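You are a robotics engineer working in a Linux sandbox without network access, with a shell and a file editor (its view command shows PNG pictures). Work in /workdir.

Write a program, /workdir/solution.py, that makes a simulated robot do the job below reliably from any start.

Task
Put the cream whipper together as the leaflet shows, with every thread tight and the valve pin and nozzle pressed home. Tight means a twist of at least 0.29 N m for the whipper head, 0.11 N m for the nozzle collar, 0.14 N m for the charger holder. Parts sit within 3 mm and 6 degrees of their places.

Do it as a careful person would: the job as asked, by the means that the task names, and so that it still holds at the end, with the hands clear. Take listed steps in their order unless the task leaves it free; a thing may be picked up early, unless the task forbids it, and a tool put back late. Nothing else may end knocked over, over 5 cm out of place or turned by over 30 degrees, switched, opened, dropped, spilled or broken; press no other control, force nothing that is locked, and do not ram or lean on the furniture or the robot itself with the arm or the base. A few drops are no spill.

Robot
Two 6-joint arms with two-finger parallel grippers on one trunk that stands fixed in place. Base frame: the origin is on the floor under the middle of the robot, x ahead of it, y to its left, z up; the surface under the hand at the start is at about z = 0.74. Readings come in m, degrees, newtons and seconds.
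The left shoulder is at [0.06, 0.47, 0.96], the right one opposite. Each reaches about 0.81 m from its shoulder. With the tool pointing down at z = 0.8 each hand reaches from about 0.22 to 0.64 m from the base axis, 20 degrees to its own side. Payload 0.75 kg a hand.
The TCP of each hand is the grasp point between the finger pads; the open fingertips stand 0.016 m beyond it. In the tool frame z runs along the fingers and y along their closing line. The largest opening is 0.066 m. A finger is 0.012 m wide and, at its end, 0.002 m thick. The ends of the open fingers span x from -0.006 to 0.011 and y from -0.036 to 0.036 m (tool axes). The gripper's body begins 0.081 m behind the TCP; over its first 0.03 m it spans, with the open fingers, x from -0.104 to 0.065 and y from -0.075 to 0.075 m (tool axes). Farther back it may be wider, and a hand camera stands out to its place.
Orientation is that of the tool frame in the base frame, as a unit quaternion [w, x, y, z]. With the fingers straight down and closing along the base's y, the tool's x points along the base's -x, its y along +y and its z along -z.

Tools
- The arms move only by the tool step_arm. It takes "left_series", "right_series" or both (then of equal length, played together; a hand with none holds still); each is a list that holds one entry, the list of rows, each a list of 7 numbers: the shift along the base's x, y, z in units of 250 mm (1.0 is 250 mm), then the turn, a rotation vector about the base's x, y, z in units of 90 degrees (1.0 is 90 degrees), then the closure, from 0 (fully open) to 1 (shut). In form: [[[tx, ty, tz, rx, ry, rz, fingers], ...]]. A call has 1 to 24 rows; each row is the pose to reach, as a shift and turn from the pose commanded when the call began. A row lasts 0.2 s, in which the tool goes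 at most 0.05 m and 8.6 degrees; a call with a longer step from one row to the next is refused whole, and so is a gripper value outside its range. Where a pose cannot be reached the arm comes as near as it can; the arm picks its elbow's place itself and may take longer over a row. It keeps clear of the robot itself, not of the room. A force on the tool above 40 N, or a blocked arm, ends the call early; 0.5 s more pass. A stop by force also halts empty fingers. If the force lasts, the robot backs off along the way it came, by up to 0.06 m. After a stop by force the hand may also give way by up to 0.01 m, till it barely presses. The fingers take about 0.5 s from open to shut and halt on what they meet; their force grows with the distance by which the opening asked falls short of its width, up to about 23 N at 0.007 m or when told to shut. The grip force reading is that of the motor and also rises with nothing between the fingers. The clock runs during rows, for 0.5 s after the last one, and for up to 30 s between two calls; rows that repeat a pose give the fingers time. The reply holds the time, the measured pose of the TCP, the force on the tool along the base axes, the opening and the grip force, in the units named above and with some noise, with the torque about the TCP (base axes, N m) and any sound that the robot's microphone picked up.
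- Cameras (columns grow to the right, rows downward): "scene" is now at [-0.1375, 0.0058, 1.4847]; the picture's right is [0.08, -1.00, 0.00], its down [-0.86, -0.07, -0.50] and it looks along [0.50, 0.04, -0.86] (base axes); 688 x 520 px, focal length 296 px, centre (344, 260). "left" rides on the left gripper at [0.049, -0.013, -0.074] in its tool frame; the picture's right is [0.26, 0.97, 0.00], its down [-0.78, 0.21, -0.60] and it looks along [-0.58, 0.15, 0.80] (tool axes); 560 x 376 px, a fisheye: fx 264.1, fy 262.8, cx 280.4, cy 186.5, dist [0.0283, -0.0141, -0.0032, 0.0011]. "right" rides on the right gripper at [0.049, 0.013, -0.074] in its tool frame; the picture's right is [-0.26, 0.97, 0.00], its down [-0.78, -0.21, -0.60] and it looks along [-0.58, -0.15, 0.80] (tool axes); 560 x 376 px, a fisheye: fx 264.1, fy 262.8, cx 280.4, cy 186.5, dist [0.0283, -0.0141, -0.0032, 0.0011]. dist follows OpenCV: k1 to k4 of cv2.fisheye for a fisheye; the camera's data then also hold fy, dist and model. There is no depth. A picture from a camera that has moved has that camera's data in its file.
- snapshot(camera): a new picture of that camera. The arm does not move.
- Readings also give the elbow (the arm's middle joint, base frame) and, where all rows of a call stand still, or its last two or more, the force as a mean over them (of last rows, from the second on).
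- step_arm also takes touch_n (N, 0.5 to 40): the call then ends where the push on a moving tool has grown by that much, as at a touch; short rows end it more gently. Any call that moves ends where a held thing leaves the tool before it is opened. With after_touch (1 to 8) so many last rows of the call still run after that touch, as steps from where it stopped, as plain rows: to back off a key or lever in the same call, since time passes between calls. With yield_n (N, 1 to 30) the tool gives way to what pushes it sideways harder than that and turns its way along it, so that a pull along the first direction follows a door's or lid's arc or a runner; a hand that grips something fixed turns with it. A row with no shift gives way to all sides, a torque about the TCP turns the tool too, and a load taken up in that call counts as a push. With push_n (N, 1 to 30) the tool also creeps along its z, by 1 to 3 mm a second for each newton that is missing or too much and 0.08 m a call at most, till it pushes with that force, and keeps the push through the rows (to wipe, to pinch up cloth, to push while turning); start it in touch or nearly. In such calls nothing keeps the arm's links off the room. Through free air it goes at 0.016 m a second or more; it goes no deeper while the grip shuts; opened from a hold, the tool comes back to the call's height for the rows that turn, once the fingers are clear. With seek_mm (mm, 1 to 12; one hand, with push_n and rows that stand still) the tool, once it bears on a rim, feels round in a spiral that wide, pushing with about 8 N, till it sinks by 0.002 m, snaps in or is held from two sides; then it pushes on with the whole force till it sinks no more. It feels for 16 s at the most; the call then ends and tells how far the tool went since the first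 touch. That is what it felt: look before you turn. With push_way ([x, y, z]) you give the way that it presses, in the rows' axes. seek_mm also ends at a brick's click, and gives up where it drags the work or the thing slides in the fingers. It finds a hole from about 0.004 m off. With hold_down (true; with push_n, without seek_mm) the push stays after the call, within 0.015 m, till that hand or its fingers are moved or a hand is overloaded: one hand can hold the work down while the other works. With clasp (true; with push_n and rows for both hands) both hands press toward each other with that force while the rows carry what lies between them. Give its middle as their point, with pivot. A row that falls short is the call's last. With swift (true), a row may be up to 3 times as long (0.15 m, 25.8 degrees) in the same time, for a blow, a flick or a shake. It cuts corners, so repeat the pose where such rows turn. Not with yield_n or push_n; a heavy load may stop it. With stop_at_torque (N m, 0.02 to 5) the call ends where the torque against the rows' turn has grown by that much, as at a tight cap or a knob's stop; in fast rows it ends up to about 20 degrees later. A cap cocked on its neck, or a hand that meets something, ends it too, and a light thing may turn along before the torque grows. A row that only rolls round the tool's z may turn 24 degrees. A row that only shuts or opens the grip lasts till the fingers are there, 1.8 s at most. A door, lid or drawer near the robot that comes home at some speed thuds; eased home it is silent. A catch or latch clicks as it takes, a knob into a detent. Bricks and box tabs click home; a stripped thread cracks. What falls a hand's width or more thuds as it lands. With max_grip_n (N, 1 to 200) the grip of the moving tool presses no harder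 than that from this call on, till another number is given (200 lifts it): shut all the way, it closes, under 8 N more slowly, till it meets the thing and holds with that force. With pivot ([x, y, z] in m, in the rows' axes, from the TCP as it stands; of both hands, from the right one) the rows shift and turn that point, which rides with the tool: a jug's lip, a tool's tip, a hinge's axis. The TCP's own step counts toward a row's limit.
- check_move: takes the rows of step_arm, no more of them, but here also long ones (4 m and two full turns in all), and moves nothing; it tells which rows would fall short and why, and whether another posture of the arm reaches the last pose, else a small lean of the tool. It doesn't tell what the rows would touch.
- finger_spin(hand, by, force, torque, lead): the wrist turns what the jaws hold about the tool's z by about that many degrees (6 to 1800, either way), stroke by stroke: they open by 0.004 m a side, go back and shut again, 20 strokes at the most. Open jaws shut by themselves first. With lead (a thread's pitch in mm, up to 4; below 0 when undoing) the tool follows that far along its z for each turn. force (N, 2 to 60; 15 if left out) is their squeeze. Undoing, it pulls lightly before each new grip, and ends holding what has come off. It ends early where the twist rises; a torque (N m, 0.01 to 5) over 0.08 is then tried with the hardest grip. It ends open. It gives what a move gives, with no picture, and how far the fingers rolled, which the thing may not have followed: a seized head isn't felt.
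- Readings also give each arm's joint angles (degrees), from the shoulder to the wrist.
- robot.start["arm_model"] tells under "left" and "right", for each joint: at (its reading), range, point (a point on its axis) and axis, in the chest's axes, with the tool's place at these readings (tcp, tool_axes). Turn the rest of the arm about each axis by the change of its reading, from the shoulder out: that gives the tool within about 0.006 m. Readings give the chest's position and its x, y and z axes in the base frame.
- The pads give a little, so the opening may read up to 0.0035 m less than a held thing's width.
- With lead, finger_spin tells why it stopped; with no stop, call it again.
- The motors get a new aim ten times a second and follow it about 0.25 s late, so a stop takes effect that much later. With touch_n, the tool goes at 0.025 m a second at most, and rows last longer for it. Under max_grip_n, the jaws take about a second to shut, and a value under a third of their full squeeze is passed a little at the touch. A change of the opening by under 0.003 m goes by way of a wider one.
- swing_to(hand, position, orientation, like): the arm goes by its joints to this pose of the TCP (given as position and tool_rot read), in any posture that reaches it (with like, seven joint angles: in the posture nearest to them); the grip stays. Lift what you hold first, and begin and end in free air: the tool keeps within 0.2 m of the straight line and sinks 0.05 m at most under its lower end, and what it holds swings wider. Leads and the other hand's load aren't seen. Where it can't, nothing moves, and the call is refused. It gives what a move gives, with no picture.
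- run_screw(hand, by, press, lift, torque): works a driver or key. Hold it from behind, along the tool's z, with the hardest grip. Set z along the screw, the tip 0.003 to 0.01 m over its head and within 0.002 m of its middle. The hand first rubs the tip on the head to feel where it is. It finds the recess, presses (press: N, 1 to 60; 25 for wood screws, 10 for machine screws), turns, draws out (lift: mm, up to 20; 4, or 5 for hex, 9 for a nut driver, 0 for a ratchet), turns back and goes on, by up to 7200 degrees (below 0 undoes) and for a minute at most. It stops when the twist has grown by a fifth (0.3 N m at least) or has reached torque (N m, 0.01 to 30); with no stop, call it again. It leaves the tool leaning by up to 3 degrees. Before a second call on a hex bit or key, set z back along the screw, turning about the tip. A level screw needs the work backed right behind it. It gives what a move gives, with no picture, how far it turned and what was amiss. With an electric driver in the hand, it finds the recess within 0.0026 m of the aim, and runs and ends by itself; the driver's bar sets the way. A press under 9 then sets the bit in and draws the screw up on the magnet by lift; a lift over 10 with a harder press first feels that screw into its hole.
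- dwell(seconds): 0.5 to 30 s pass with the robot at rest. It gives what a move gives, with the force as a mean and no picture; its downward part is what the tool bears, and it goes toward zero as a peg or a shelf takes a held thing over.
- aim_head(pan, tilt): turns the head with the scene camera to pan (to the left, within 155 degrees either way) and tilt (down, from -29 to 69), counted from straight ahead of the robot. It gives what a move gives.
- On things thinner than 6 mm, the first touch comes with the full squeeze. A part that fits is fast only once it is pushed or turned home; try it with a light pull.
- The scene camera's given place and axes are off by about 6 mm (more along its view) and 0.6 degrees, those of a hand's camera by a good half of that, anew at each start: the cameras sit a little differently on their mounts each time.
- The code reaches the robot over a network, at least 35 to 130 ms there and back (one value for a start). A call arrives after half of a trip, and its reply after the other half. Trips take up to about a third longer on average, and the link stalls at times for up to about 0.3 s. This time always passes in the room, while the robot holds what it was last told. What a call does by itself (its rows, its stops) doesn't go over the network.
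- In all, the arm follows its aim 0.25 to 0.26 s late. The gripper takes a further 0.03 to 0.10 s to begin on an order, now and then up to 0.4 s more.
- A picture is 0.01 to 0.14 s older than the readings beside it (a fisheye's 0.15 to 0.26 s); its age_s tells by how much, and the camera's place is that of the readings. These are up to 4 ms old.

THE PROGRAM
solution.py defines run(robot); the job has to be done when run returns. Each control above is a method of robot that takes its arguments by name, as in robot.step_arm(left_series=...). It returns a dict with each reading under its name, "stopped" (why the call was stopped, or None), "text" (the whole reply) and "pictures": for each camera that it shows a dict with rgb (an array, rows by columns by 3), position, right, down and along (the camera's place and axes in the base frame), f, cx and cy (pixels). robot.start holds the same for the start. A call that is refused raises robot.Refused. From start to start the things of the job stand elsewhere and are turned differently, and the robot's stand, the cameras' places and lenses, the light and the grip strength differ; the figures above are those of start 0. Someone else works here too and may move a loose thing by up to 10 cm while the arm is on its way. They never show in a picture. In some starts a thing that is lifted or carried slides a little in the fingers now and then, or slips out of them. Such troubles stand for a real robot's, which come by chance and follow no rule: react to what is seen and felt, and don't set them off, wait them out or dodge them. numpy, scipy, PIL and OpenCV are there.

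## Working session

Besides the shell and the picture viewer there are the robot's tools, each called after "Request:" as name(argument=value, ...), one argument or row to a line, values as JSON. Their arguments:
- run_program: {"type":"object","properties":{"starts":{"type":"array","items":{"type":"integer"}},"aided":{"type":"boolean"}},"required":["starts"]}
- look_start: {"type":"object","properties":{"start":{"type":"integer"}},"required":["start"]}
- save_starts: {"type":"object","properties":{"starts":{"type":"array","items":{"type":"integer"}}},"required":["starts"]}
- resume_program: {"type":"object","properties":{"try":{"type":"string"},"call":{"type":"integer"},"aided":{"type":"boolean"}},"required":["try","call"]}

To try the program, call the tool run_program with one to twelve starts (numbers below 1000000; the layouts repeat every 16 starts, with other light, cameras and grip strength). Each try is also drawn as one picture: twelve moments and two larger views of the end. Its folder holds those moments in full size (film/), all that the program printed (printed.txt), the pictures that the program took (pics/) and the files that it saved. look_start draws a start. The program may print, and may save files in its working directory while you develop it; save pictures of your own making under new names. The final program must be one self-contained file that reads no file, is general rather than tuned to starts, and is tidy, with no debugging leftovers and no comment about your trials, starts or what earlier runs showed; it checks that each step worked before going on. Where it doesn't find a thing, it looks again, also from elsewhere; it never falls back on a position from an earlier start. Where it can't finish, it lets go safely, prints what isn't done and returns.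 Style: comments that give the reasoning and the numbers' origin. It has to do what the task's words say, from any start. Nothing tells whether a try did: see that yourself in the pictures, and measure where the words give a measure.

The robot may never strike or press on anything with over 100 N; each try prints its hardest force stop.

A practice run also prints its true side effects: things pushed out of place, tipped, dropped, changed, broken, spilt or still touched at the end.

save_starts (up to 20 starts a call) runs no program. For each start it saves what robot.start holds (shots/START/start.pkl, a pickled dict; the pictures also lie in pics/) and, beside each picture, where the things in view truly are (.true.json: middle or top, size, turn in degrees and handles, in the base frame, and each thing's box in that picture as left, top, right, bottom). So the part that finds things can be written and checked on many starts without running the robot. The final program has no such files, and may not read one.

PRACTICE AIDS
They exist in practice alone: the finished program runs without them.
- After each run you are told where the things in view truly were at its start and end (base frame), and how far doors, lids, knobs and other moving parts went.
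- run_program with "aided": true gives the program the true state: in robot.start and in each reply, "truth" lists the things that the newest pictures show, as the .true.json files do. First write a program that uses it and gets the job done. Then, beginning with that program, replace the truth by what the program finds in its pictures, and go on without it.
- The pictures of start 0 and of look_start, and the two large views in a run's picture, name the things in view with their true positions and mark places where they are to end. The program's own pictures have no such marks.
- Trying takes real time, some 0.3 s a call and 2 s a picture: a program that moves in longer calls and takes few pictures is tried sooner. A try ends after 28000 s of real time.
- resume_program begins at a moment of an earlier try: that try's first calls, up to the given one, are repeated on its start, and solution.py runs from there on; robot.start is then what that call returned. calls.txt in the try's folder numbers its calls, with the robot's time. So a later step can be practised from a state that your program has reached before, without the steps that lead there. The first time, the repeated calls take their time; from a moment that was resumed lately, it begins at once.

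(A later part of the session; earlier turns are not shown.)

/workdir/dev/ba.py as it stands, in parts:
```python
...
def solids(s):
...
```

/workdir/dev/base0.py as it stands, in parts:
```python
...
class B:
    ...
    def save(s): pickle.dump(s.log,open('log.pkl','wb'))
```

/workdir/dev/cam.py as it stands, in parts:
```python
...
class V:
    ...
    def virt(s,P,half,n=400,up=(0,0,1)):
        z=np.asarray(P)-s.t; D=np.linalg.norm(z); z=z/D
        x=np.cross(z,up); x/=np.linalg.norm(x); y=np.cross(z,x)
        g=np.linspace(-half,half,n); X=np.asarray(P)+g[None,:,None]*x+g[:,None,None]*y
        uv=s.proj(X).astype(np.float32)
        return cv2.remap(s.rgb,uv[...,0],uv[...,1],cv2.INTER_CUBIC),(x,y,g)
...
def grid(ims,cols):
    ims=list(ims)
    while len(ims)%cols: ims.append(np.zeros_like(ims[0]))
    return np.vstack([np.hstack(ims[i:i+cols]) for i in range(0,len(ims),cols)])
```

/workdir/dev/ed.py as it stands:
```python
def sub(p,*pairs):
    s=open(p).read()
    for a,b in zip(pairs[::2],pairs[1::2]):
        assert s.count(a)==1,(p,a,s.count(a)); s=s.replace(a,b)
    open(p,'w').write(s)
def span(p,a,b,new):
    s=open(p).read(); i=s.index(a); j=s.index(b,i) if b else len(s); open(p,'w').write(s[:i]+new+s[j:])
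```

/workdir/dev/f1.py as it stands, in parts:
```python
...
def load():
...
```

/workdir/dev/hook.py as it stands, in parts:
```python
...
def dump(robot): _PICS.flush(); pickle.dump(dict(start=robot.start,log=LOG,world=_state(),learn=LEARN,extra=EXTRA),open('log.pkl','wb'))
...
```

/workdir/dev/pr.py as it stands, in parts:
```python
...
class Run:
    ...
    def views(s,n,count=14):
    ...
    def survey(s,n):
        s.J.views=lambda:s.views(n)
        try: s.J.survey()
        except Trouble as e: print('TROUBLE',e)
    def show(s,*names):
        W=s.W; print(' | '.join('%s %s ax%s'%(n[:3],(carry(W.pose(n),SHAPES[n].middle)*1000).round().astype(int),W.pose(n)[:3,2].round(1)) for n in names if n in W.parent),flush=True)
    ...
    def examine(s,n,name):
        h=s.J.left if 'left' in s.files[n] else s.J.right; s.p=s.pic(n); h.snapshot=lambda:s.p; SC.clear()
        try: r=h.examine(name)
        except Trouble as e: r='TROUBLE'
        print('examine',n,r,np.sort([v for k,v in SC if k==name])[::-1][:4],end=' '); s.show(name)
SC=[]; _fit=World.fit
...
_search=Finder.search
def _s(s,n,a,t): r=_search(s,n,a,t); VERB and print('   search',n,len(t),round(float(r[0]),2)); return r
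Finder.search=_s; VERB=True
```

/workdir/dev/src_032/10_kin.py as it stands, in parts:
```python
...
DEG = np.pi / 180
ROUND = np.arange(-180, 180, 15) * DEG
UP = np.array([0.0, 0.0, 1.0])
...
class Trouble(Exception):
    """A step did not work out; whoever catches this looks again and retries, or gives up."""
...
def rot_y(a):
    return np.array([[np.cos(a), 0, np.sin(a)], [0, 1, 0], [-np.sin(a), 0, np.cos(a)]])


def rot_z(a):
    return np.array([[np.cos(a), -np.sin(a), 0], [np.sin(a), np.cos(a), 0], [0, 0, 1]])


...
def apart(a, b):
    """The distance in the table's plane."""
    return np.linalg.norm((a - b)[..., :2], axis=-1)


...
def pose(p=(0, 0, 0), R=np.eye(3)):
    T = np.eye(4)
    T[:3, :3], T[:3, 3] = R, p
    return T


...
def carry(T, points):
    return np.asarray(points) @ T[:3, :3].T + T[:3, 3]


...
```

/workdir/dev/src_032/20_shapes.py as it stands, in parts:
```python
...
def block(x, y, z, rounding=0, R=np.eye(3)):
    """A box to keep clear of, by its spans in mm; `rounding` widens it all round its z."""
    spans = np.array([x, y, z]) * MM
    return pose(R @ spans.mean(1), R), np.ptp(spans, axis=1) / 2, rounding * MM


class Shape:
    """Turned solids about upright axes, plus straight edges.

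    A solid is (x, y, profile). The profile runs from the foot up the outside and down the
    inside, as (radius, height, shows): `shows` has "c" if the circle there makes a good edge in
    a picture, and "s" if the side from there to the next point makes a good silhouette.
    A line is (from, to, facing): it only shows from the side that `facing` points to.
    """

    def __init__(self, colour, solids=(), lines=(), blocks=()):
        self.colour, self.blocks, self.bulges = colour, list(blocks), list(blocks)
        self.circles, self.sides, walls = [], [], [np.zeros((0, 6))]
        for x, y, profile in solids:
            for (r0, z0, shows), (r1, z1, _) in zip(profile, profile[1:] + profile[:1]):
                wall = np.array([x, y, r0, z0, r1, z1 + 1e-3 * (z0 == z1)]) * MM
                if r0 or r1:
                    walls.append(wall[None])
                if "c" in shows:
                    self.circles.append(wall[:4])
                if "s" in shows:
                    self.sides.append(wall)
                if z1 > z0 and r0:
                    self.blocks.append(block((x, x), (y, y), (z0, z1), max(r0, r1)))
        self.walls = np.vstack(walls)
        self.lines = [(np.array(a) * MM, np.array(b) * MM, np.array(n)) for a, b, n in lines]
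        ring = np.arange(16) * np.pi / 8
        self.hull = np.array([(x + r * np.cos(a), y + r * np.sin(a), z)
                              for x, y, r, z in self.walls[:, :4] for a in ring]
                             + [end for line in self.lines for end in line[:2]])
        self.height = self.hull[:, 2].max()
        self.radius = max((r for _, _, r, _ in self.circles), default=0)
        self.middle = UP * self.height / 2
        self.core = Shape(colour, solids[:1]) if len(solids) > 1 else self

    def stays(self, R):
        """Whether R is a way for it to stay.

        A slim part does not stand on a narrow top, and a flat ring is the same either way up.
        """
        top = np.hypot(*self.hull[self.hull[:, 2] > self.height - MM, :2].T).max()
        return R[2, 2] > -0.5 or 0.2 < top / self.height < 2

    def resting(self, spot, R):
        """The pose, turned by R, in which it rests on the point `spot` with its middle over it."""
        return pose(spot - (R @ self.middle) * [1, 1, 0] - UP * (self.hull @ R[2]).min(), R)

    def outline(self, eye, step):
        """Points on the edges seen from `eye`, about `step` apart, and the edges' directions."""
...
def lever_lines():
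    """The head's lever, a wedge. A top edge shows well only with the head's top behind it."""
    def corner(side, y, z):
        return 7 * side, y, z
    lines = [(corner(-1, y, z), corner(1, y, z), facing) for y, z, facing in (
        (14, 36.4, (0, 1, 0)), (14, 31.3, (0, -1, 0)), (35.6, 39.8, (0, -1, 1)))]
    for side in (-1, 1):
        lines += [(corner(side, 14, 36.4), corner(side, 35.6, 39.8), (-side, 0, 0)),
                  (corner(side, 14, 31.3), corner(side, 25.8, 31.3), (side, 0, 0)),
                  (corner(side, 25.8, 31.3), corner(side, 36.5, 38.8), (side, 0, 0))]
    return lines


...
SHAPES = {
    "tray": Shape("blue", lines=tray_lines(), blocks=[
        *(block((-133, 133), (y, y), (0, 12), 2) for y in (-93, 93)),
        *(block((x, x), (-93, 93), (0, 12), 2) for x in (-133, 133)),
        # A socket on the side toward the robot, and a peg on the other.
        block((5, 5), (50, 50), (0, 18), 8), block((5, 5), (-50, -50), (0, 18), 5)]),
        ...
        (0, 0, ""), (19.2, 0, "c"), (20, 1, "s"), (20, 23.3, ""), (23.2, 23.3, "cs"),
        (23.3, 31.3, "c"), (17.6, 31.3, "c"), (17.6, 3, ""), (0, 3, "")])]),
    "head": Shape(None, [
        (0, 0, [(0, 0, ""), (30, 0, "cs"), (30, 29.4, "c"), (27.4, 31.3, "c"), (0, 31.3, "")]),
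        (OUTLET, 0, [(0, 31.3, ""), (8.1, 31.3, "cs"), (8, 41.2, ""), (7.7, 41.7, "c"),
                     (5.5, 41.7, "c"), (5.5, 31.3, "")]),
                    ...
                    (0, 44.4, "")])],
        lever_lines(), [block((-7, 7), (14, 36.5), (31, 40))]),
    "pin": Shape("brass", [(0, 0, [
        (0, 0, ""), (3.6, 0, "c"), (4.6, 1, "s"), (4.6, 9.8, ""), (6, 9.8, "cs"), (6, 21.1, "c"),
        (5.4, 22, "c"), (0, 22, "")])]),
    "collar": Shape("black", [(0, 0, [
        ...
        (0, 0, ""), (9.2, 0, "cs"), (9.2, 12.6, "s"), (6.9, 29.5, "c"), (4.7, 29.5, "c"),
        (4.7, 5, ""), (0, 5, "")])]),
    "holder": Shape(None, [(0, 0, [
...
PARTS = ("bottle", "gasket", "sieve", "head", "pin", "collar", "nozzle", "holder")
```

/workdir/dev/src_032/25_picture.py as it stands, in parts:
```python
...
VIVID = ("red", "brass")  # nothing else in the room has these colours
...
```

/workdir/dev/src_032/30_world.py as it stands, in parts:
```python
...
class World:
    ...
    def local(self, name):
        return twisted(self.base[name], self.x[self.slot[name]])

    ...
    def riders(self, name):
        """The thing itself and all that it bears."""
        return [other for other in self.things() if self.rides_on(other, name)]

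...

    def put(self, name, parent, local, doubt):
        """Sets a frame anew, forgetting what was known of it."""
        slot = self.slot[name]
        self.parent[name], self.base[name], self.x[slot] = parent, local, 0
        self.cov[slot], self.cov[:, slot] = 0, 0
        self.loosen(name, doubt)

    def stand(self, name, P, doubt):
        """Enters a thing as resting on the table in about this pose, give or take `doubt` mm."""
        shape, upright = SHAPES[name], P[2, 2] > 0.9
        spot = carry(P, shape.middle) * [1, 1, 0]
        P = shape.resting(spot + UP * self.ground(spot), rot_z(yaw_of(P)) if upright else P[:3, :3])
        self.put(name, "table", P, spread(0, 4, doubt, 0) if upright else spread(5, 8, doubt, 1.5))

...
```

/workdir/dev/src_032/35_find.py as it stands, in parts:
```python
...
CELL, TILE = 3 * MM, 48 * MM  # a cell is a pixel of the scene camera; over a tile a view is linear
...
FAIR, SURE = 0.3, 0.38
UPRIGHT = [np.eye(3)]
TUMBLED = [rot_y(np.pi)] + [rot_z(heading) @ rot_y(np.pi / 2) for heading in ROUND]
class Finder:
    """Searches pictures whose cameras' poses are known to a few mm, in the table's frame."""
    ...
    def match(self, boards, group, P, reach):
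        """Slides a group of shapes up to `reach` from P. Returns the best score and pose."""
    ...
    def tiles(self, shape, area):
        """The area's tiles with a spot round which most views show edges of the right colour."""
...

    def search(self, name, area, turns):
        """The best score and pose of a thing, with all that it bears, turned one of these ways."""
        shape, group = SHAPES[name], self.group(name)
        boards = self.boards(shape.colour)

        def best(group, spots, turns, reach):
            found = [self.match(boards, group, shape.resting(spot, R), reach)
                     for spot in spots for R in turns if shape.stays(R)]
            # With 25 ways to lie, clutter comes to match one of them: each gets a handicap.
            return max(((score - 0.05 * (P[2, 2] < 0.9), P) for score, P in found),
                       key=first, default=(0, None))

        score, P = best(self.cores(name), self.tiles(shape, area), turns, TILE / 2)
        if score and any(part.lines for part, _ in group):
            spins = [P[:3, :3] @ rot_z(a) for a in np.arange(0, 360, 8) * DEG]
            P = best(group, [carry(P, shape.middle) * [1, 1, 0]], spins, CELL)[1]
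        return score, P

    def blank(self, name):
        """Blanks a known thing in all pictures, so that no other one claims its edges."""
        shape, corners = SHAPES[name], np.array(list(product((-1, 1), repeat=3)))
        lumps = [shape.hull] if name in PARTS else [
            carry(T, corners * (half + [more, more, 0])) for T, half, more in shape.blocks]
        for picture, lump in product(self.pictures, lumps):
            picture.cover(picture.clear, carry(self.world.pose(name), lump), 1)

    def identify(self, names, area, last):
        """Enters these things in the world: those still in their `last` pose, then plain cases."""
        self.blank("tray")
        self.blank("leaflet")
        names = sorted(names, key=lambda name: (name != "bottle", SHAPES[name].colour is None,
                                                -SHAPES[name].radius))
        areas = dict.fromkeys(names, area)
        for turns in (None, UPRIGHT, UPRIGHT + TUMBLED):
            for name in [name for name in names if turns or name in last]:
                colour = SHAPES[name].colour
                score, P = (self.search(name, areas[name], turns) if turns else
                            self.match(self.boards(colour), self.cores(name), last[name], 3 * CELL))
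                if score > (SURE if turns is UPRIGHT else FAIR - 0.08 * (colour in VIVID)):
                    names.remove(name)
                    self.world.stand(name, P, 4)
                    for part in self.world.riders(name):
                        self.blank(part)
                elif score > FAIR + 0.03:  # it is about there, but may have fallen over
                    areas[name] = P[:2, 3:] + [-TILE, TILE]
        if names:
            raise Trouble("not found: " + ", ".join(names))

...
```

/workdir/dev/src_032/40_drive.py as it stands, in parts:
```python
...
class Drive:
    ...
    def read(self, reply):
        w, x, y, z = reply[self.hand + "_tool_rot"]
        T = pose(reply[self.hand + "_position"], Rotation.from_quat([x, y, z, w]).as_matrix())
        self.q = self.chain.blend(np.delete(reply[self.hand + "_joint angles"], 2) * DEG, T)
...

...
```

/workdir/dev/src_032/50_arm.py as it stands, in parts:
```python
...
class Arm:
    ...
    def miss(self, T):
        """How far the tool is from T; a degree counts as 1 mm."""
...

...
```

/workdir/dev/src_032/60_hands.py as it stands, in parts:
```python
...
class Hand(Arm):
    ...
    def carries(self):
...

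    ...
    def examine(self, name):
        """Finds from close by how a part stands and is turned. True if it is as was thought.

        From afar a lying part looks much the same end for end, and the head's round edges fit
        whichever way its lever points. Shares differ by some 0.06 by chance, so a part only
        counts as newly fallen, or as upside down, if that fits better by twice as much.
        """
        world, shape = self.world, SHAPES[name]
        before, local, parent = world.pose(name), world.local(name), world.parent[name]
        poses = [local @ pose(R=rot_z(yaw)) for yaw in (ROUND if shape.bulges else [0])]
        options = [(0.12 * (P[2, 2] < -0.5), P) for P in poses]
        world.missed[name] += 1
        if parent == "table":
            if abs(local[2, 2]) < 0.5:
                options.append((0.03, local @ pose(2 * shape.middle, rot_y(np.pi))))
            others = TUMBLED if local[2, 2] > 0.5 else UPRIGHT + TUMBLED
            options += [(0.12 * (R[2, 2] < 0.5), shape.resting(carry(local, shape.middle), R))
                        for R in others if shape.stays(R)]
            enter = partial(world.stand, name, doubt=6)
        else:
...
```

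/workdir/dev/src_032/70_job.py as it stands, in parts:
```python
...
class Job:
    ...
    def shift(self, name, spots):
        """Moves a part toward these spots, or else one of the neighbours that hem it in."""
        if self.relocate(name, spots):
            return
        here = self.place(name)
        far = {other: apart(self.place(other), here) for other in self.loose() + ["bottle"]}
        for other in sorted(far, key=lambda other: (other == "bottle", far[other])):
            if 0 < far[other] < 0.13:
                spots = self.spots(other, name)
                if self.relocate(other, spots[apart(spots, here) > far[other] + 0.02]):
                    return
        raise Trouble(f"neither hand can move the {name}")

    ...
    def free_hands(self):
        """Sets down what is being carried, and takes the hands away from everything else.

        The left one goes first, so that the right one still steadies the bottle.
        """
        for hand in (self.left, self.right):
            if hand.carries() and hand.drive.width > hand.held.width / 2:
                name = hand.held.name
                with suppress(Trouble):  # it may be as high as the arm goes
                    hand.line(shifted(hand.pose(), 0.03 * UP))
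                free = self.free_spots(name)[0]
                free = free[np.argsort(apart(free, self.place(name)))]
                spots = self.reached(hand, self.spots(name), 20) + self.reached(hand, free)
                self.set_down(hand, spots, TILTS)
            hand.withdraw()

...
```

```bash
cd /workdir/dev; export OMP_NUM_THREADS=1 OPENBLAS_NUM_THREADS=1; cat src/10_kin.py | sed -n 1,110p; grep -n "missed\|stays\|TUMBLED\|Counter" src/*.py dry.py hook.py pr.py fake.py; cat dry.py
```

```text
"""Puts a cream whipper together with two soft arms and no force sensor.

The arms are off by several millimetres and degrees, while the fits have about 1 mm of play. So
all fine work goes by the hand cameras: known shapes are matched to each picture, which tells both
where the parts are and how the arm errs. The right hand assembles, in the leaflet's order. The
left one hands it the far parts and holds the bottle against the twist of the threads. A step that
fails is tried again after a new look round.

From the bottom up: geometry, shapes, pictures, the state of the world, searching, the joints,
moving an arm, a hand's skills, the job.
"""

from collections import Counter
from contextlib import suppress
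from functools import partial
from itertools import product
from operator import itemgetter

import cv2
import numpy as np
from scipy.spatial import ConvexHull
from scipy.spatial.transform import Rotation

MM = 0.001
DEG = np.pi / 180
ROUND = np.arange(-180, 180, 15) * DEG
UP = np.array([0.0, 0.0, 1.0])
DOWN = np.diag([-1.0, 1.0, -1.0])  # fingers straight down, closing along the base's y
HANDS = ("left", "right")
first = itemgetter(0)  # to sort (cost, ...) tuples by


class Trouble(Exception):
    """A step did not work out; whoever catches this looks again and retries, or gives up."""


# ---------------------------------------------------------------------------------------------
# Geometry. A pose is a 4 x 4 matrix; a twist is (rotation vector, shift) about a pose's origin.
# ---------------------------------------------------------------------------------------------

def rot_y(a):
    return np.array([[np.cos(a), 0, np.sin(a)], [0, 1, 0], [-np.sin(a), 0, np.cos(a)]])


def rot_z(a):
    return np.array([[np.cos(a), -np.sin(a), 0], [np.sin(a), np.cos(a), 0], [0, 0, 1]])


def rot_exp(v):
    return cv2.Rodrigues(np.asarray(v, float))[0]


def rot_log(R):
    return Rotation.from_matrix(R).as_rotvec()


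def skew(v):
    return np.array([[0, -v[2], v[1]], [v[2], 0, -v[0]], [-v[1], v[0], 0]])


def unit(v):
    return v / (np.linalg.norm(v, axis=-1, keepdims=True) + 1e-12)


def apart(a, b):
    """The distance in the table's plane."""
    return np.linalg.norm((a - b)[..., :2], axis=-1)


def wrap(a):
    return (a + np.pi) % (2 * np.pi) - np.pi


def pose(p=(0, 0, 0), R=np.eye(3)):
    T = np.eye(4)
    T[:3, :3], T[:3, 3] = R, p
    return T


def inverse(T):
    return pose(-T[:3, :3].T @ T[:3, 3], T[:3, :3].T)


def carry(T, points):
    return np.asarray(points) @ T[:3, :3].T + T[:3, 3]


def shifted(T, d):
    return pose(T[:3, 3] + d, T[:3, :3])


def twisted(T, twist):
    return pose(T[:3, 3] + twist[3:], rot_exp(twist[:3]) @ T[:3, :3])


def twist_between(A, B):
    return np.r_[rot_log(B[:3, :3] @ A[:3, :3].T), B[:3, 3] - A[:3, 3]]


def turn_onto(a, b):
    """The smallest rotation that takes direction a to direction b."""
    axis = np.cross(a, b)
    return rot_exp(unit(axis) * np.arctan2(np.linalg.norm(axis), a @ b))


def yaw_of(T):
    return np.arctan2(T[1, 0], T[0, 0])


def lean_of(T):
src/10_kin.py:13:from collections import Counter
src/20_shapes.py:48:    def stays(self, R):
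src/30_world.py:36:        self.missed = Counter()  # how many close looks in a row have not found each part
src/35_find.py:17:TUMBLED = [rot_y(np.pi)] + [rot_z(heading) @ rot_y(np.pi / 2) for heading in ROUND]
src/35_find.py:99:                     for spot in spots for R in turns if shape.stays(R)]
src/35_find.py:125:        for turns in (None, UPRIGHT, UPRIGHT + TUMBLED):
src/60_hands.py:102:        world.missed[name] += 1
src/60_hands.py:106:            others = TUMBLED if local[2, 2] > 0.5 else UPRIGHT + TUMBLED
src/60_hands.py:108:                        for R in others if shape.stays(R)]
src/60_hands.py:119:        del world.missed[name]
src/70_job.py:88:        # A part that was missed once on its seat may only have moved with the bottle.
src/70_job.py:89:        stack = [name for name in world.riders("bottle") if world.missed[name] < 2]
src/70_job.py:92:                if world.parent.get(name) == "table" and not world.missed[name]}
src/70_job.py:309:        One that catches there stays high and pushes back, or it swivels in the fingers.
dry.py:86:            who=PARTS[(k+seed)%8]; R=[np.eye(3)] [0] if who=='gasket' else TUMBLED[0] if who=='head' or (who=='sieve' and rng.random()<.5) else TUMBLED[rng.integers(1,25)]; tag=who
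# kinematics-only dry run of the planning on saved layouts
exec(open('/workdir/dev/dbg.py').read())
import json,traceback
EV=[]; DK=[]
def _follow(s,path,*a,**k):
    if a and abs(a[0]-PACE*.6)<1e-9: z=[s.chain.forward(q)[:3,3] for q in path]; OUT.append('h%d/%d'%(1000*(max(p[2] for p in z)-z[0][2])+25,100*np.linalg.norm(np.diff(z,axis=0),axis=1).sum()))
    s.q=np.array(path[-1]); EV.append(('m',s.hand,np.array(path)))
    for q in np.array(path)[::2]:
        _,j,T=s.chain.frames(q); P=np.vstack([carry(T,SKIN),T[:3,3],j[3]-[.02,0,.02]]); DK.append((P[:,::2]-DECK).max(1).min())
Drive.follow=_follow
def _swing(s,q): s.q=np.array(q)
Drive.swing=_swing
Drive.bear=lambda s,*a:None
def _roll(s,a,*b,**k): s.q=s.q+np.eye(6)[5]*a
Drive.roll=_roll
def _grip(s,o,**k): s.width=max(o,.001)
Drive.grip=_grip
def _feel(s): s.drive.width=s.held.width
Hand.feel=_feel; Hand.look=lambda s,*a,**k:None; Hand.examine=lambda s,n:True
def _stroke(s,n,*a):
    s.right.drive.q[5]=145*DEG; s.world.base[n]=s.world.base[n]@pose(R=rot_z(s.world.random.uniform(0,6.28))); s.sink(n,.002); return s.height(n)<SEATS[n].home+1e-4
Job.stroke=_stroke; Job.tighten=lambda s,n:True; Job.survey=lambda s:None
def _press(s,n): s.sink(n,1)
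Job.press=_press
OUT=[]
_rel=Job.relocate
def rel(s,n,sp): 
    r=_rel(s,n,sp); r and OUT.append(n[:3]+('I' if s.world.pose(n)[2,2]<-.9 else 'L' if s.world.pose(n)[2,2]<.9 else '')); return r
Job.relocate=rel
def truth(k): return pickle.load(open('/workdir/dev/truth.pkl','rb'))[k]
def setup(k,seed=0):
    st=pickle.load(open('/workdir/shots/%d/start.pkl'%k,'rb')); J=Job(types.SimpleNamespace(start=st)); W=J.world; T=truth(k); rng=np.random.default_rng(seed*100+k)
    for h in HANDS: W.x[W.slot[h+' joints']]=rng.normal(size=6)*[1,1,1,2.5,2,3]*DEG*(seed>0)
    W.put('tray','table',tpose('tray',T['tray'])@pose([0,0,-tpose('tray',T['tray'])[2,3]],rot_z(np.pi)),spread())
    for n in ('leaflet',)+PARTS:
        t=T[n]
        P=tpose(n,t) if t['tilt']<45 or n=='leaflet' else SHAPES[n].resting(np.r_[t['centre'][:2],0],rot_z(t['yaw']*DEG-np.pi/2)@rot_y(np.pi/2))
        W.stand(n,P,0)
    J.front=[.249,.227,.271,.217,.221,.25,.259,.25,.26,.236,.25,.267,.243,.25,.226,.223][k]
    return J,rng
def scatter(J,rng,n,R,near=None,far=.1):
    W=J.world
    for _ in range(2000):
        c=(near if near is not None else W.pose(n)[:3,3])*[1,1,0]+np.r_[rng.uniform(-far,far,2),0]
        P=SHAPES[n].resting(c+UP*W.ground(c),R)
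        pts=carry(W.pose('table')@P,SHAPES[n].hull); 
        if c[0]>J.front+.04 and Room(W,'left',W.riders(n)).distances(np.vstack([pts,pts.mean(0)])).min()>.008: W.stand(n,P,0); return
def go(J,hook=None):
    OUT.clear(); DK.clear(); t0=time.time(); J.left.park(); J.right.park()
    try:
        for n in SEATS:
            if hook: hook(n)
            J.mount(n)
            if n=='gasket': OUT.append(str(J.world.pose('bottle')[:2,3].round(2)))
        J.free_hands(); r='ok'
    except Trouble as e: r='FAIL %s %s bot %s: %s @ %s'%(n,J.world.pose(n)[:3,3].round(3),J.world.pose('bottle')[:2,3].round(3),e,' '.join(f.name for f in traceback.extract_tb(e.__traceback__)[1:]))
    return '%s | %s | %.0fs deck %.0f'%(r,' '.join(OUT),time.time()-t0,min(DK)*1000)
if __name__=='__main__':
    mode,seed=sys.argv[1],int(sys.argv[2])
    for k in map(int,sys.argv[3:]):
        J,rng=setup(k,seed); tag=''; hook=None
        if mode=='move':
            for n in rng.choice(PARTS,2): scatter(J,rng,n,J.world.pose(n)[:3,:3])
        if mode=='rand':
            W=J.world
            for n in PARTS:
                P0=W.local(n)
                for _ in range(3000):
                    c=P0[:3,3]*[1,1,0]+np.r_[rng.uniform(-.07,.07,2),0]
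                    P=SHAPES[n].resting(c+UP*W.ground(c),rot_z(rng.uniform(0,6.28))@P0[:3,:3]); pts=carry(W.pose('table')@P,SHAPES[n].hull); pts=np.vstack([pts,pts.mean(0)])
                    rim=Room(W,'left',[m for m in W.things() if m!='tray']).distances(pts).min()
                    if c[0]>J.front+.04 and rim>.0005 and (rim<.008 or rng.random()<.3) and Room(W,'left',[n,'tray']).distances(pts).min()>.02 and min(apart(c,h.chain.shoulder) for h in J.hands)<.64: W.stand(n,P,0); break
        if mode=='bottle':
            who=PARTS[1+(k+seed)%7]; tag=who
            def hook(n):
                if n==who: scatter(J,rng,'bottle',J.world.pose('bottle')[:3,:3],far=.07)
        if mode=='edge':
            who=PARTS[(k+seed)%8]; tag=who
            def hook(n):
                if n==who or (who=='bottle' and n=='gasket'):
                    W=J.world
                    for _ in range(500):
                        c=np.r_[(.198 if J.front<.24 else J.front+.005)+SHAPES[who].radius+.01,rng.uniform(-.3,.15),0]; P=SHAPES[who].resting(c,np.eye(3))
                        if Room(W,'left',W.riders(who)).distances(carry(W.pose('table')@P,SHAPES[who].hull)).min()>.02: W.stand(who,P,0); OUT.append('@%s'%(c[:2]*1000).round()); return
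        if mode=='drop':
            who=PARTS[(k+seed)%8]; R=[np.eye(3)] [0] if who=='gasket' else TUMBLED[0] if who=='head' or (who=='sieve' and rng.random()<.5) else TUMBLED[rng.integers(1,25)]; tag=who
            def hook(n):
                if n==who or (who=='bottle' and n=='gasket'): scatter(J,rng,who,R,J.world.pose('bottle')[:3,3],.16)
        print(k,tag,go(J,hook),flush=True)
```

```bash
cd /workdir/dev; export OMP_NUM_THREADS=1 OPENBLAS_NUM_THREADS=1; cat > /tmp/ed3.py <<'E'
from ed import *
sub('src/10_kin.py','from collections import Counter\n','')
sub('src/20_shapes.py',
'''    A line is (from, to, facing): it only shows from the side that `facing` points to.
    """

    def __init__(self, colour, solids=(), lines=(), blocks=()):
''','''    A line is (from, to, facing): it only shows from the side that `facing` points to.
    `tops` are the ways to rest upside down: a tilt, after a spin about its axis, in degrees.
    """

    def __init__(self, colour, solids=(), lines=(), blocks=(), tops=()):
''',
'''        self.core = Shape(colour, solids[:1]) if len(solids) > 1 else self
''','''        self.core = Shape(colour, solids[:1]) if len(solids) > 1 else self
        self.tumbled = [rot_z(heading) @ rot_y(tilt * DEG) @ rot_z(spin * DEG)
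                        for tilt, spin in [(90, 0), *tops]
                        for heading in {90: ROUND, 180: [0]}.get(tilt, ROUND[::2])]
''',
'''(17.6, 3, ""), (0, 3, "")])]),''','''(17.6, 3, ""), (0, 3, "")])], tops=[(180, 0)]),''',
'''        (0, 0, [(0, 0, ""), (30, 0, "cs"), (30, 29.4, "c"), (27.4, 31.3, "c"), (0, 31.3, "")]),
''','''        (0, 0, [(0, 24, ""), (25, 24, "c"), (25, 0, "c"), (30, 0, "cs"), (30, 29.4, "c"),
                (27.4, 31.3, "c"), (0, 31.3, "")]),
''',
'''[block((-7, 7), (14, 36.5), (31, 40))]),''','''[block((-7, 7), (14, 36.5), (31, 40))],
        # The faces of its hull that its middle lies over: on two or three of stubs, rim and lever.
        tops=[(175, -148), (151, 94), (128, -154), (125, -27)]),''',
'''(5.4, 22, "c"), (0, 22, "")])]),''','''(5.4, 22, "c"), (0, 22, "")])], tops=[(180, 0)]),''',
'''(4.7, 5, ""), (0, 5, "")])]),''','''(4.7, 5, ""), (0, 5, "")])], tops=[(180, 0)]),''')
span('src/20_shapes.py','    def stays(self, R):','    def resting(self','')
sub('src/30_world.py','''        self.missed = Counter()  # how many close looks in a row have not found each part
''','''        self.missed = {name: [] for name in PARTS}  # where it was sought in vain since last seen
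''',
'''    def put(self, name, parent, local, doubt):''','''    def miss(self, name):
        """Notes that a part may not be where it was thought to be."""
        self.missed[name].append(carry(self.pose(name), SHAPES[name].middle))

    def put(self, name, parent, local, doubt):''')
sub('src/35_find.py','''TUMBLED = [rot_y(np.pi)] + [rot_z(heading) @ rot_y(np.pi / 2) for heading in ROUND]
''','')
span('src/35_find.py','    def search(self, name, area, turns):','    def blank(self','''    def unlikely(self, name, spot):
        """A handicap for places far from where a part was last seen, or already tried in vain.

        It settles the cases where clutter scores within 0.05 of a part that is hard to see.
        """
        far = np.array([apart(spot, place) for place in self.world.missed[name]])
        return 0.2 * min(far[:1].sum(), 0.3) + 0.025 * (far < 0.03).sum()

    def search(self, name, spots, turns, reach):
        """The best score and pose of a thing, with all that it bears, round one of these spots."""
        shape, group, cores = SHAPES[name], self.group(name), self.cores(name)
        boards = self.boards(shape.colour)

        def ranked(group, stances, reach):
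            found = [self.match(boards, group, shape.resting(spot * [1, 1, 0], R), reach)
                     for spot, R in stances]
            # With so many ways to lie, clutter comes to match one of them: each gets a handicap.
            found = [(score - 0.05 * (P[2, 2] < 0.9), carry(P, shape.middle), P[:3, :3])
                     for score, P in found]
            return sorted(found, key=lambda case: self.unlikely(name, case[1]) - case[0])

        found = ranked(cores, product(spots, turns), reach)
        if not found:
            return 0, None
        # A shape's outline is only exact in the middle of the reach, so the best get a second go.
        score, spot, R = ranked(cores, [case[1:] for case in found[:8]], CELL)[0]
        if any(part.lines for part, _ in group):  # the lever may point any way
            spins = [rot_z(a * DEG) for a in range(0, 360, 8)]
            turns = [R @ spin for spin in spins] if R[2, 2] > -0.5 else [
                spin @ top for spin in spins for top in shape.tumbled[len(ROUND)::len(ROUND) // 2]]
            _, spot, R = ranked(group, product([spot], turns), CELL)[0]
        return score, shape.resting(spot * [1, 1, 0], R)

''')
span('src/35_find.py','        areas = dict.fromkeys(names, area)','        if names:','''        for stage in ("unmoved", "upright", "anyhow"):
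            for name in [name for name in names if stage != "unmoved" or name in last]:
                shape = SHAPES[name]
                if stage == "unmoved":
                    spots = [carry(last[name], shape.middle)]
                    score, P = self.search(name, spots, [last[name][:3, :3]], 3 * CELL)
                else:
                    turns = UPRIGHT + shape.tumbled * (stage == "anyhow")
                    score, P = self.search(name, self.tiles(shape, area), turns, TILE / 2)
                if score > (SURE if stage == "upright" else FAIR - 0.08 * (shape.colour in VIVID)):
                    names.remove(name)
                    self.world.stand(name, P, 4)
                    for part in self.world.riders(name):
                        self.blank(part)
                elif stage == "unmoved":
                    self.world.missed[name] += spots
''')
sub('src/60_hands.py','world.missed[name] += 1','world.miss(name)',
'''            others = TUMBLED if local[2, 2] > 0.5 else UPRIGHT + TUMBLED
''','',
'''                        for R in others if shape.stays(R)]''','''                        for R in UPRIGHT * int(local[2, 2] < 0.5) + shape.tumbled]''',
'del world.missed[name]','world.missed[name].clear()')
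sub('src/70_job.py','if world.missed[name] < 2]','if len(world.missed[name]) < 2]',
'''        raise Trouble(f"neither hand can move the {name}")''','''        self.world.miss(name)  # it may be clutter that was taken for it
        raise Trouble(f"neither hand can move the {name}")''',
'''            if hand.carries() and hand.drive.width > hand.held.width / 2:
                name = hand.held.name
''','''            if hand.carries() and hand.drive.width < hand.held.width / 2:
                self.world.miss(hand.held.name)  # it has slipped out
            elif hand.carries():
                name = hand.held.name
''')
E
PYTHONPATH=. python3 /tmp/ed3.py; sed -i 's/def _s(s,n,a,t): r=_search(s,n,a,t)/def _s(s,n,a,t,*k): r=_search(s,n,a,t,*k)/' pr.py; sed -i 's/after=lambda s,r,n,a,t:note(.  search./after=lambda s,r,n,a,t,k:note("  search"/' hook.py
cat > /tmp/q2.py <<'E'
exec(open('/workdir/dev/pr.py').read())
R=Run('032_start114'); W=R.W
W.x,W.cov,W.base,W.parent,W.last,R.J.front=pickle.load(open('/tmp/s273.pkl','rb'))
W.stand('holder',pose([.40,-.17,0]),3); W.miss('head')
t0=time.time(); R.survey(395); R.show('bottle','head','holder'); print(time.time()-t0)
pickle.dump((R.W.x,R.W.cov,R.W.base,R.W.parent,R.W.last,R.J.front),open('/tmp/s395.pkl','wb'))
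ims=[]
for n in (428,431,434,447,457,502):
    t0=time.time(); R.examine(n,'head'); print(time.time()-t0); P,_=W.outline(R.p,'head'); ims.append(virt(R.p,carry(W.pose('head'),SHAPES['head'].middle),.05,500,carry(W.pose('head'),P)))
save('a.png',grid(ims,3))
E
python3 /tmp/q2.py
```

```text
   search bottle 1 0.44
   search collar 1 0.4
   search nozzle 1 0.08
   search pin 1 0.49
   search holder 1 0.13
   search nozzle 1 0.45
   search head 1 0.35
   search holder 1 0.32
   search head 73 0.41
   search holder 25 0.35
bot [ 331 -143  815] ax[0. 0. 1.] | hea [ 373 -250  760] ax[ 0.5 -0.1 -0.9] | hol [ 385 -131  752] ax[-0.7  0.7  0. ]
236.56040954589844
examine 428 True [0.84 0.77 0.77 0.75] hea [ 375 -249  757] ax[ 0.5 -0.1 -0.9]
9.090811967849731
examine 431 False [0.68 0.68 0.68 0.67] hea [ 374 -249  761] ax[ 0.5 -0.1 -0.9]
11.175036668777466
examine 434 True [0.68 0.66 0.65 0.65] hea [ 374 -250  762] ax[ 0.5 -0.1 -0.9]
8.311700820922852
examine 447 False [0.72 0.72 0.72 0.72] hea [ 375 -249  760] ax[ 0.5 -0.1 -0.9]
9.492700099945068
examine 457 False [0.84 0.81 0.8  0.71] hea [ 374 -251  760] ax[ 0.5 -0.1 -0.9]
8.844478607177734
examine 502 False [0.8  0.79 0.79 0.78] hea [ 373 -250  760] ax[ 0.5 -0.1 -0.9]
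10.088671684265137
```

View /workdir/pics/a.png

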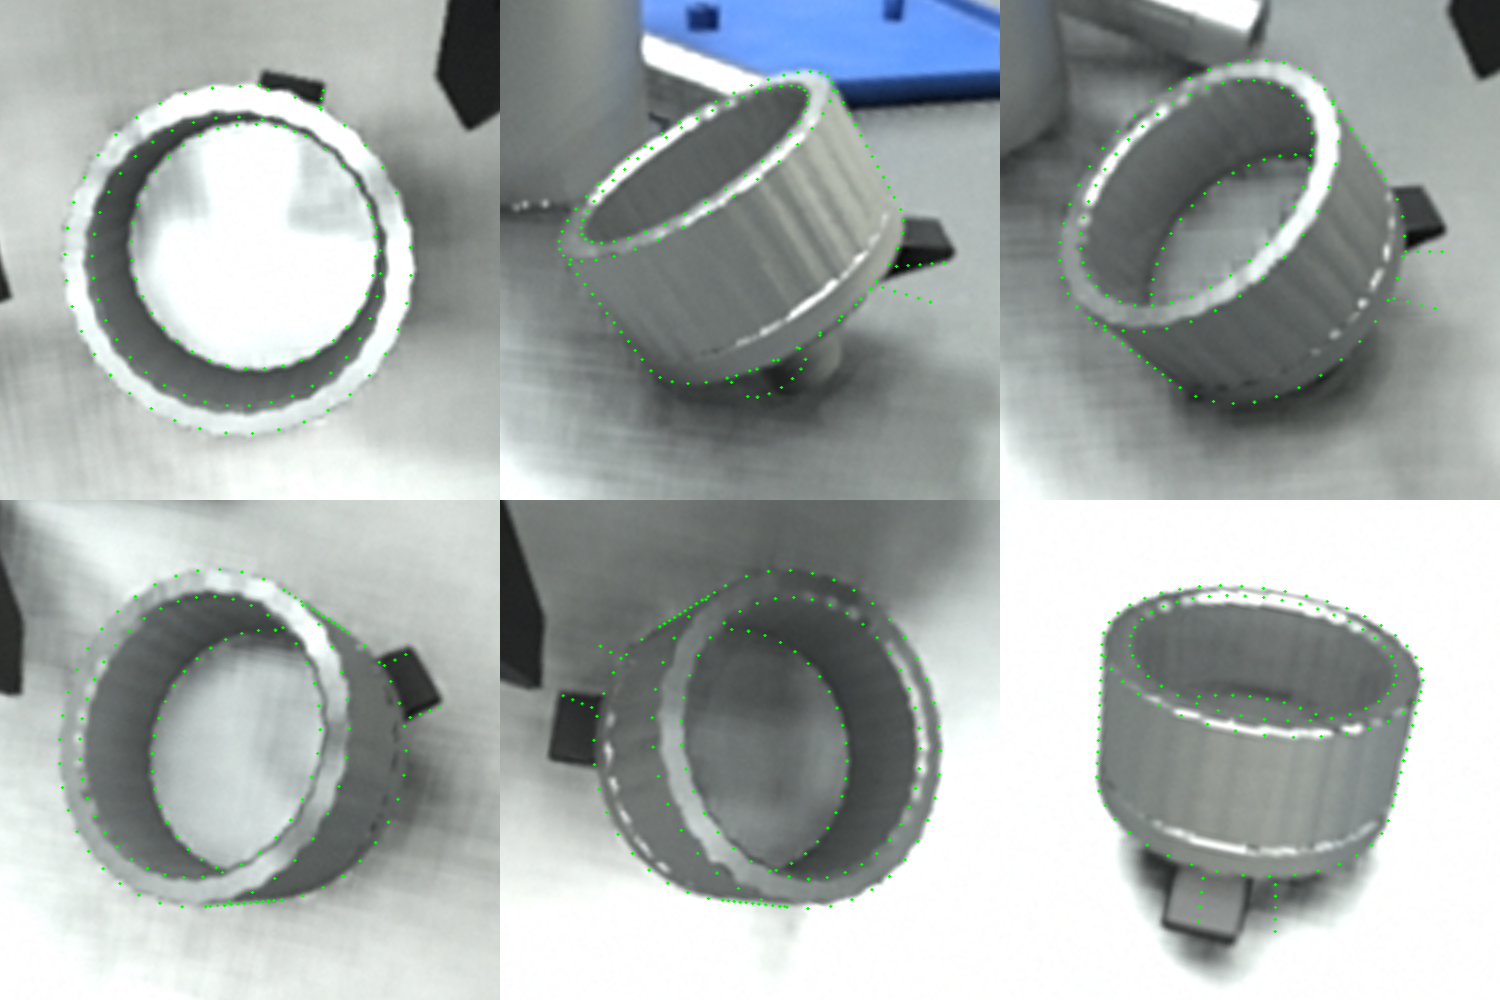

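```bash
cd /workdir/dev; export OMP_NUM_THREADS=1 OPENBLAS_NUM_THREADS=1; cat > /tmp/ed4.py <<'E'
from ed import *
sub('src/20_shapes.py','(25, 24, "c"), (25, 0, "c")','(25.3, 24, "c"), (25.3, 0, "c")',
'''(35.6, 39.8, (0, -1, 1)))]''','''(35.6, 39.8, (0, -1, 1)),
        (36.5, 38.8, -UP))]''')
sub('src/35_find.py','''            turns = [R @ spin for spin in spins] if R[2, 2] > -0.5 else [
                spin @ top for spin in spins for top in shape.tumbled[len(ROUND)::len(ROUND) // 2]]
''','''            turns = [R @ spin if R[2, 2] > -0.5 else spin @ R for spin in spins]
''')
sub('src/60_hands.py','''        poses = [local @ pose(R=rot_z(yaw)) for yaw in (ROUND if shape.bulges else [0])]
        options = [(0.12 * (P[2, 2] < -0.5), P) for P in poses]
''','''        options = [(0.09 * (local[2, 2] < -0.5), local)]
        if shape.bulges and local[2, 2] > -0.5:  # upside down, the stance sets the lever's way
            options += [(0.03 * (local[2, 2] < 0.5), local @ pose(R=rot_z(yaw)))
                        for yaw in ROUND if yaw]
''','''        counts as newly fallen, or as upside down, if that fits better by twice as much.
''','''        counts as newly fallen, or as upside down, if that fits better by twice as much. One that
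        has fallen keeps its pose against others that fit better by less than half as much.
''')
E
PYTHONPATH=. python3 /tmp/ed4.py
cat > /tmp/q3.py <<'E'
exec(open('/workdir/dev/pr.py').read())
R=Run('032_start114'); W=R.W
W.x,W.cov,W.base,W.parent,W.last,R.J.front=pickle.load(open('/tmp/s395.pkl','rb'))
ims=[]
def ex(n):
    R.examine(n,'head'); P,_=W.outline(R.p,'head'); ims.append(virt(R.p,carry(W.pose('head'),SHAPES['head'].middle),.05,300,carry(W.pose('head'),P)))
    print('     holder',np.round([v for k,v in SC if k=='holder'],2),end=' '); R.show('holder')
if sys.argv[1]=='a':
    for n in (428,431,434,437,440,444,447,450,454,457,497,499,502,507): ex(n)
else:
    W.miss('head'); F=Finder(W,R.views(563)); s,P=F.search('head',F.tiles(SHAPES['head'],((.22,.36),(-.35,-.2))),SHAPES['head'].tumbled,TILE/2); W.stand('head',P,4); R.show('head')
    for n in (596,598,601,605,620): ex(n)
    W.miss('head'); F=Finder(W,R.views(684)); s,P=F.search('head',F.tiles(SHAPES['head'],((.25,.42),(-.35,-.2))),SHAPES['head'].tumbled,TILE/2); W.stand('head',P,4); R.show('head')
    for n in (716,719,677): ex(n)
save(sys.argv[1]+'.png',grid(ims,5))
E
python3 /tmp/q3.py a > /tmp/o1 2>&1 & python3 /tmp/q3.py b > /tmp/o2 2>&1; wait; cat /tmp/o1 /tmp/o2
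```

```text
examine 428 True [0.74 0.73 0.67 0.67] hea [ 375 -249  757] ax[ 0.5 -0.1 -0.9]
     holder [0] hol [ 385 -131  750] ax[-0.7  0.7  0. ]
examine 431 True [0.71 0.67 0.67 0.64] hea [ 374 -248  761] ax[ 0.5 -0.1 -0.9]
     holder [0.88] hol [ 390 -126  754] ax[-0.6  0.8  0.1]
examine 434 True [0.71 0.7  0.69 0.57] hea [ 374 -249  761] ax[ 0.5 -0.1 -0.9]
     holder [0.49] hol [ 390 -126  754] ax[-0.6  0.8  0.1]
examine 437 True [0.78 0.77 0.74 0.61] hea [ 374 -250  762] ax[ 0.5 -0.1 -0.9]
     holder [0.6] hol [ 388 -131  755] ax[-0.7  0.7  0.1]
examine 440 True [0.77 0.77 0.76 0.59] hea [ 374 -250  761] ax[ 0.5 -0.1 -0.9]
     holder [0.73] hol [ 388 -131  755] ax[-0.7  0.7  0.1]
examine 444 True [0.72 0.7  0.67 0.6 ] hea [ 375 -247  761] ax[ 0.5 -0.1 -0.9]
     holder [0.87] hol [ 388 -131  756] ax[-0.7  0.7  0.1]
examine 447 True [0.76 0.75 0.73 0.6 ] hea [ 374 -250  761] ax[ 0.5 -0.1 -0.9]
     holder [0.75] hol [ 388 -131  756] ax[-0.7  0.7  0.1]
examine 450 True [0.72 0.71 0.7  0.56] hea [ 374 -248  761] ax[ 0.5 -0.1 -0.9]
     holder [0.92] hol [ 388 -131  756] ax[-0.7  0.7  0.1]
examine 454 False [0.76 0.69 0.68 0.6 ] hea [ 374 -250  762] ax[ 0.5 -0.1 -0.9]
     holder [0.73] hol [ 388 -131  756] ax[-0.7  0.7  0.1]
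examine 457 True [0.7  0.68 0.62 0.61] hea [ 374 -250  761] ax[ 0.5 -0.1 -0.9]
     holder [0] hol [ 388 -131  756] ax[-0.7  0.7  0.1]
examine 497 False [0.72 0.67 0.66 0.66] hea [ 375 -249  759] ax[ 0.5 -0.1 -0.9]
     holder [0] hol [ 388 -131  756] ax[-0.7  0.7  0.1]
examine 499 True [0.75 0.7  0.69 0.6 ] hea [ 375 -251  761] ax[ 0.5 -0.1 -0.9]
     holder [0.89] hol [ 388 -131  756] ax[-0.7  0.7  0.1]
examine 502 True [0.76 0.75 0.67 0.57] hea [ 372 -251  759] ax[ 0.5 -0.1 -0.9]
     holder [0.82] hol [ 388 -131  756] ax[-0.7  0.7  0.1]
examine 507 True [0.7  0.69 0.69 0.54] hea [ 374 -247  762] ax[ 0.5 -0.1 -0.8]
     holder [0.68] hol [ 388 -132  756] ax[-0.7  0.7  0.1]
   search head 72 0.4
hea [ 295 -252  761] ax[-0.1  0.  -1. ]
examine 596 False [0.77 0.75 0.73 0.72] hea [ 296 -255  760] ax[-0.1 -0.  -1. ]
     holder [0.93] hol [ 388 -132  756] ax[-0.7  0.7  0.1]
examine 598 False [0.77 0.76 0.76 0.75] hea [ 296 -256  761] ax[-0. -0. -1.]
     holder [0.85] hol [ 388 -131  756] ax[-0.7  0.7  0.1]
examine 601 True [0.79 0.77 0.77 0.76] hea [ 296 -256  761] ax[-0. -0. -1.]
     holder [0.9] hol [ 388 -132  756] ax[-0.7  0.7  0.1]
examine 605 False [0.77 0.76 0.75 0.75] hea [ 295 -255  761] ax[-0. -0. -1.]
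     holder [0.65] hol [ 385 -134  758] ax[-0.7  0.7  0.1]
examine 620 False [0.78 0.77 0.77 0.75] hea [ 296 -256  762] ax[-0. -0. -1.]
     holder [0.68] hol [ 386 -134  758] ax[-0.7  0.7  0.1]
   search head 72 0.31
hea [ 350 -272  769] ax[ 0.9  0.5 -0. ]
examine 716 True [0.77 0.68 0.67 0.67] hea [ 349 -273  768] ax[0.9 0.5 0. ]
     holder [0] hol [ 386 -134  758] ax[-0.7  0.7  0.1]
examine 719 True [0.78 0.67 0.66 0.66] hea [ 349 -273  768] ax[0.9 0.5 0. ]
     holder [0] hol [ 386 -134  758] ax[-0.7  0.7  0.1]
examine 677 True [0.75 0.72 0.71 0.7 ] hea [ 349 -273  768] ax[ 0.9  0.5 -0. ]
     holder [0] hol [ 386 -134  758] ax[-0.7  0.7  0.1]
```

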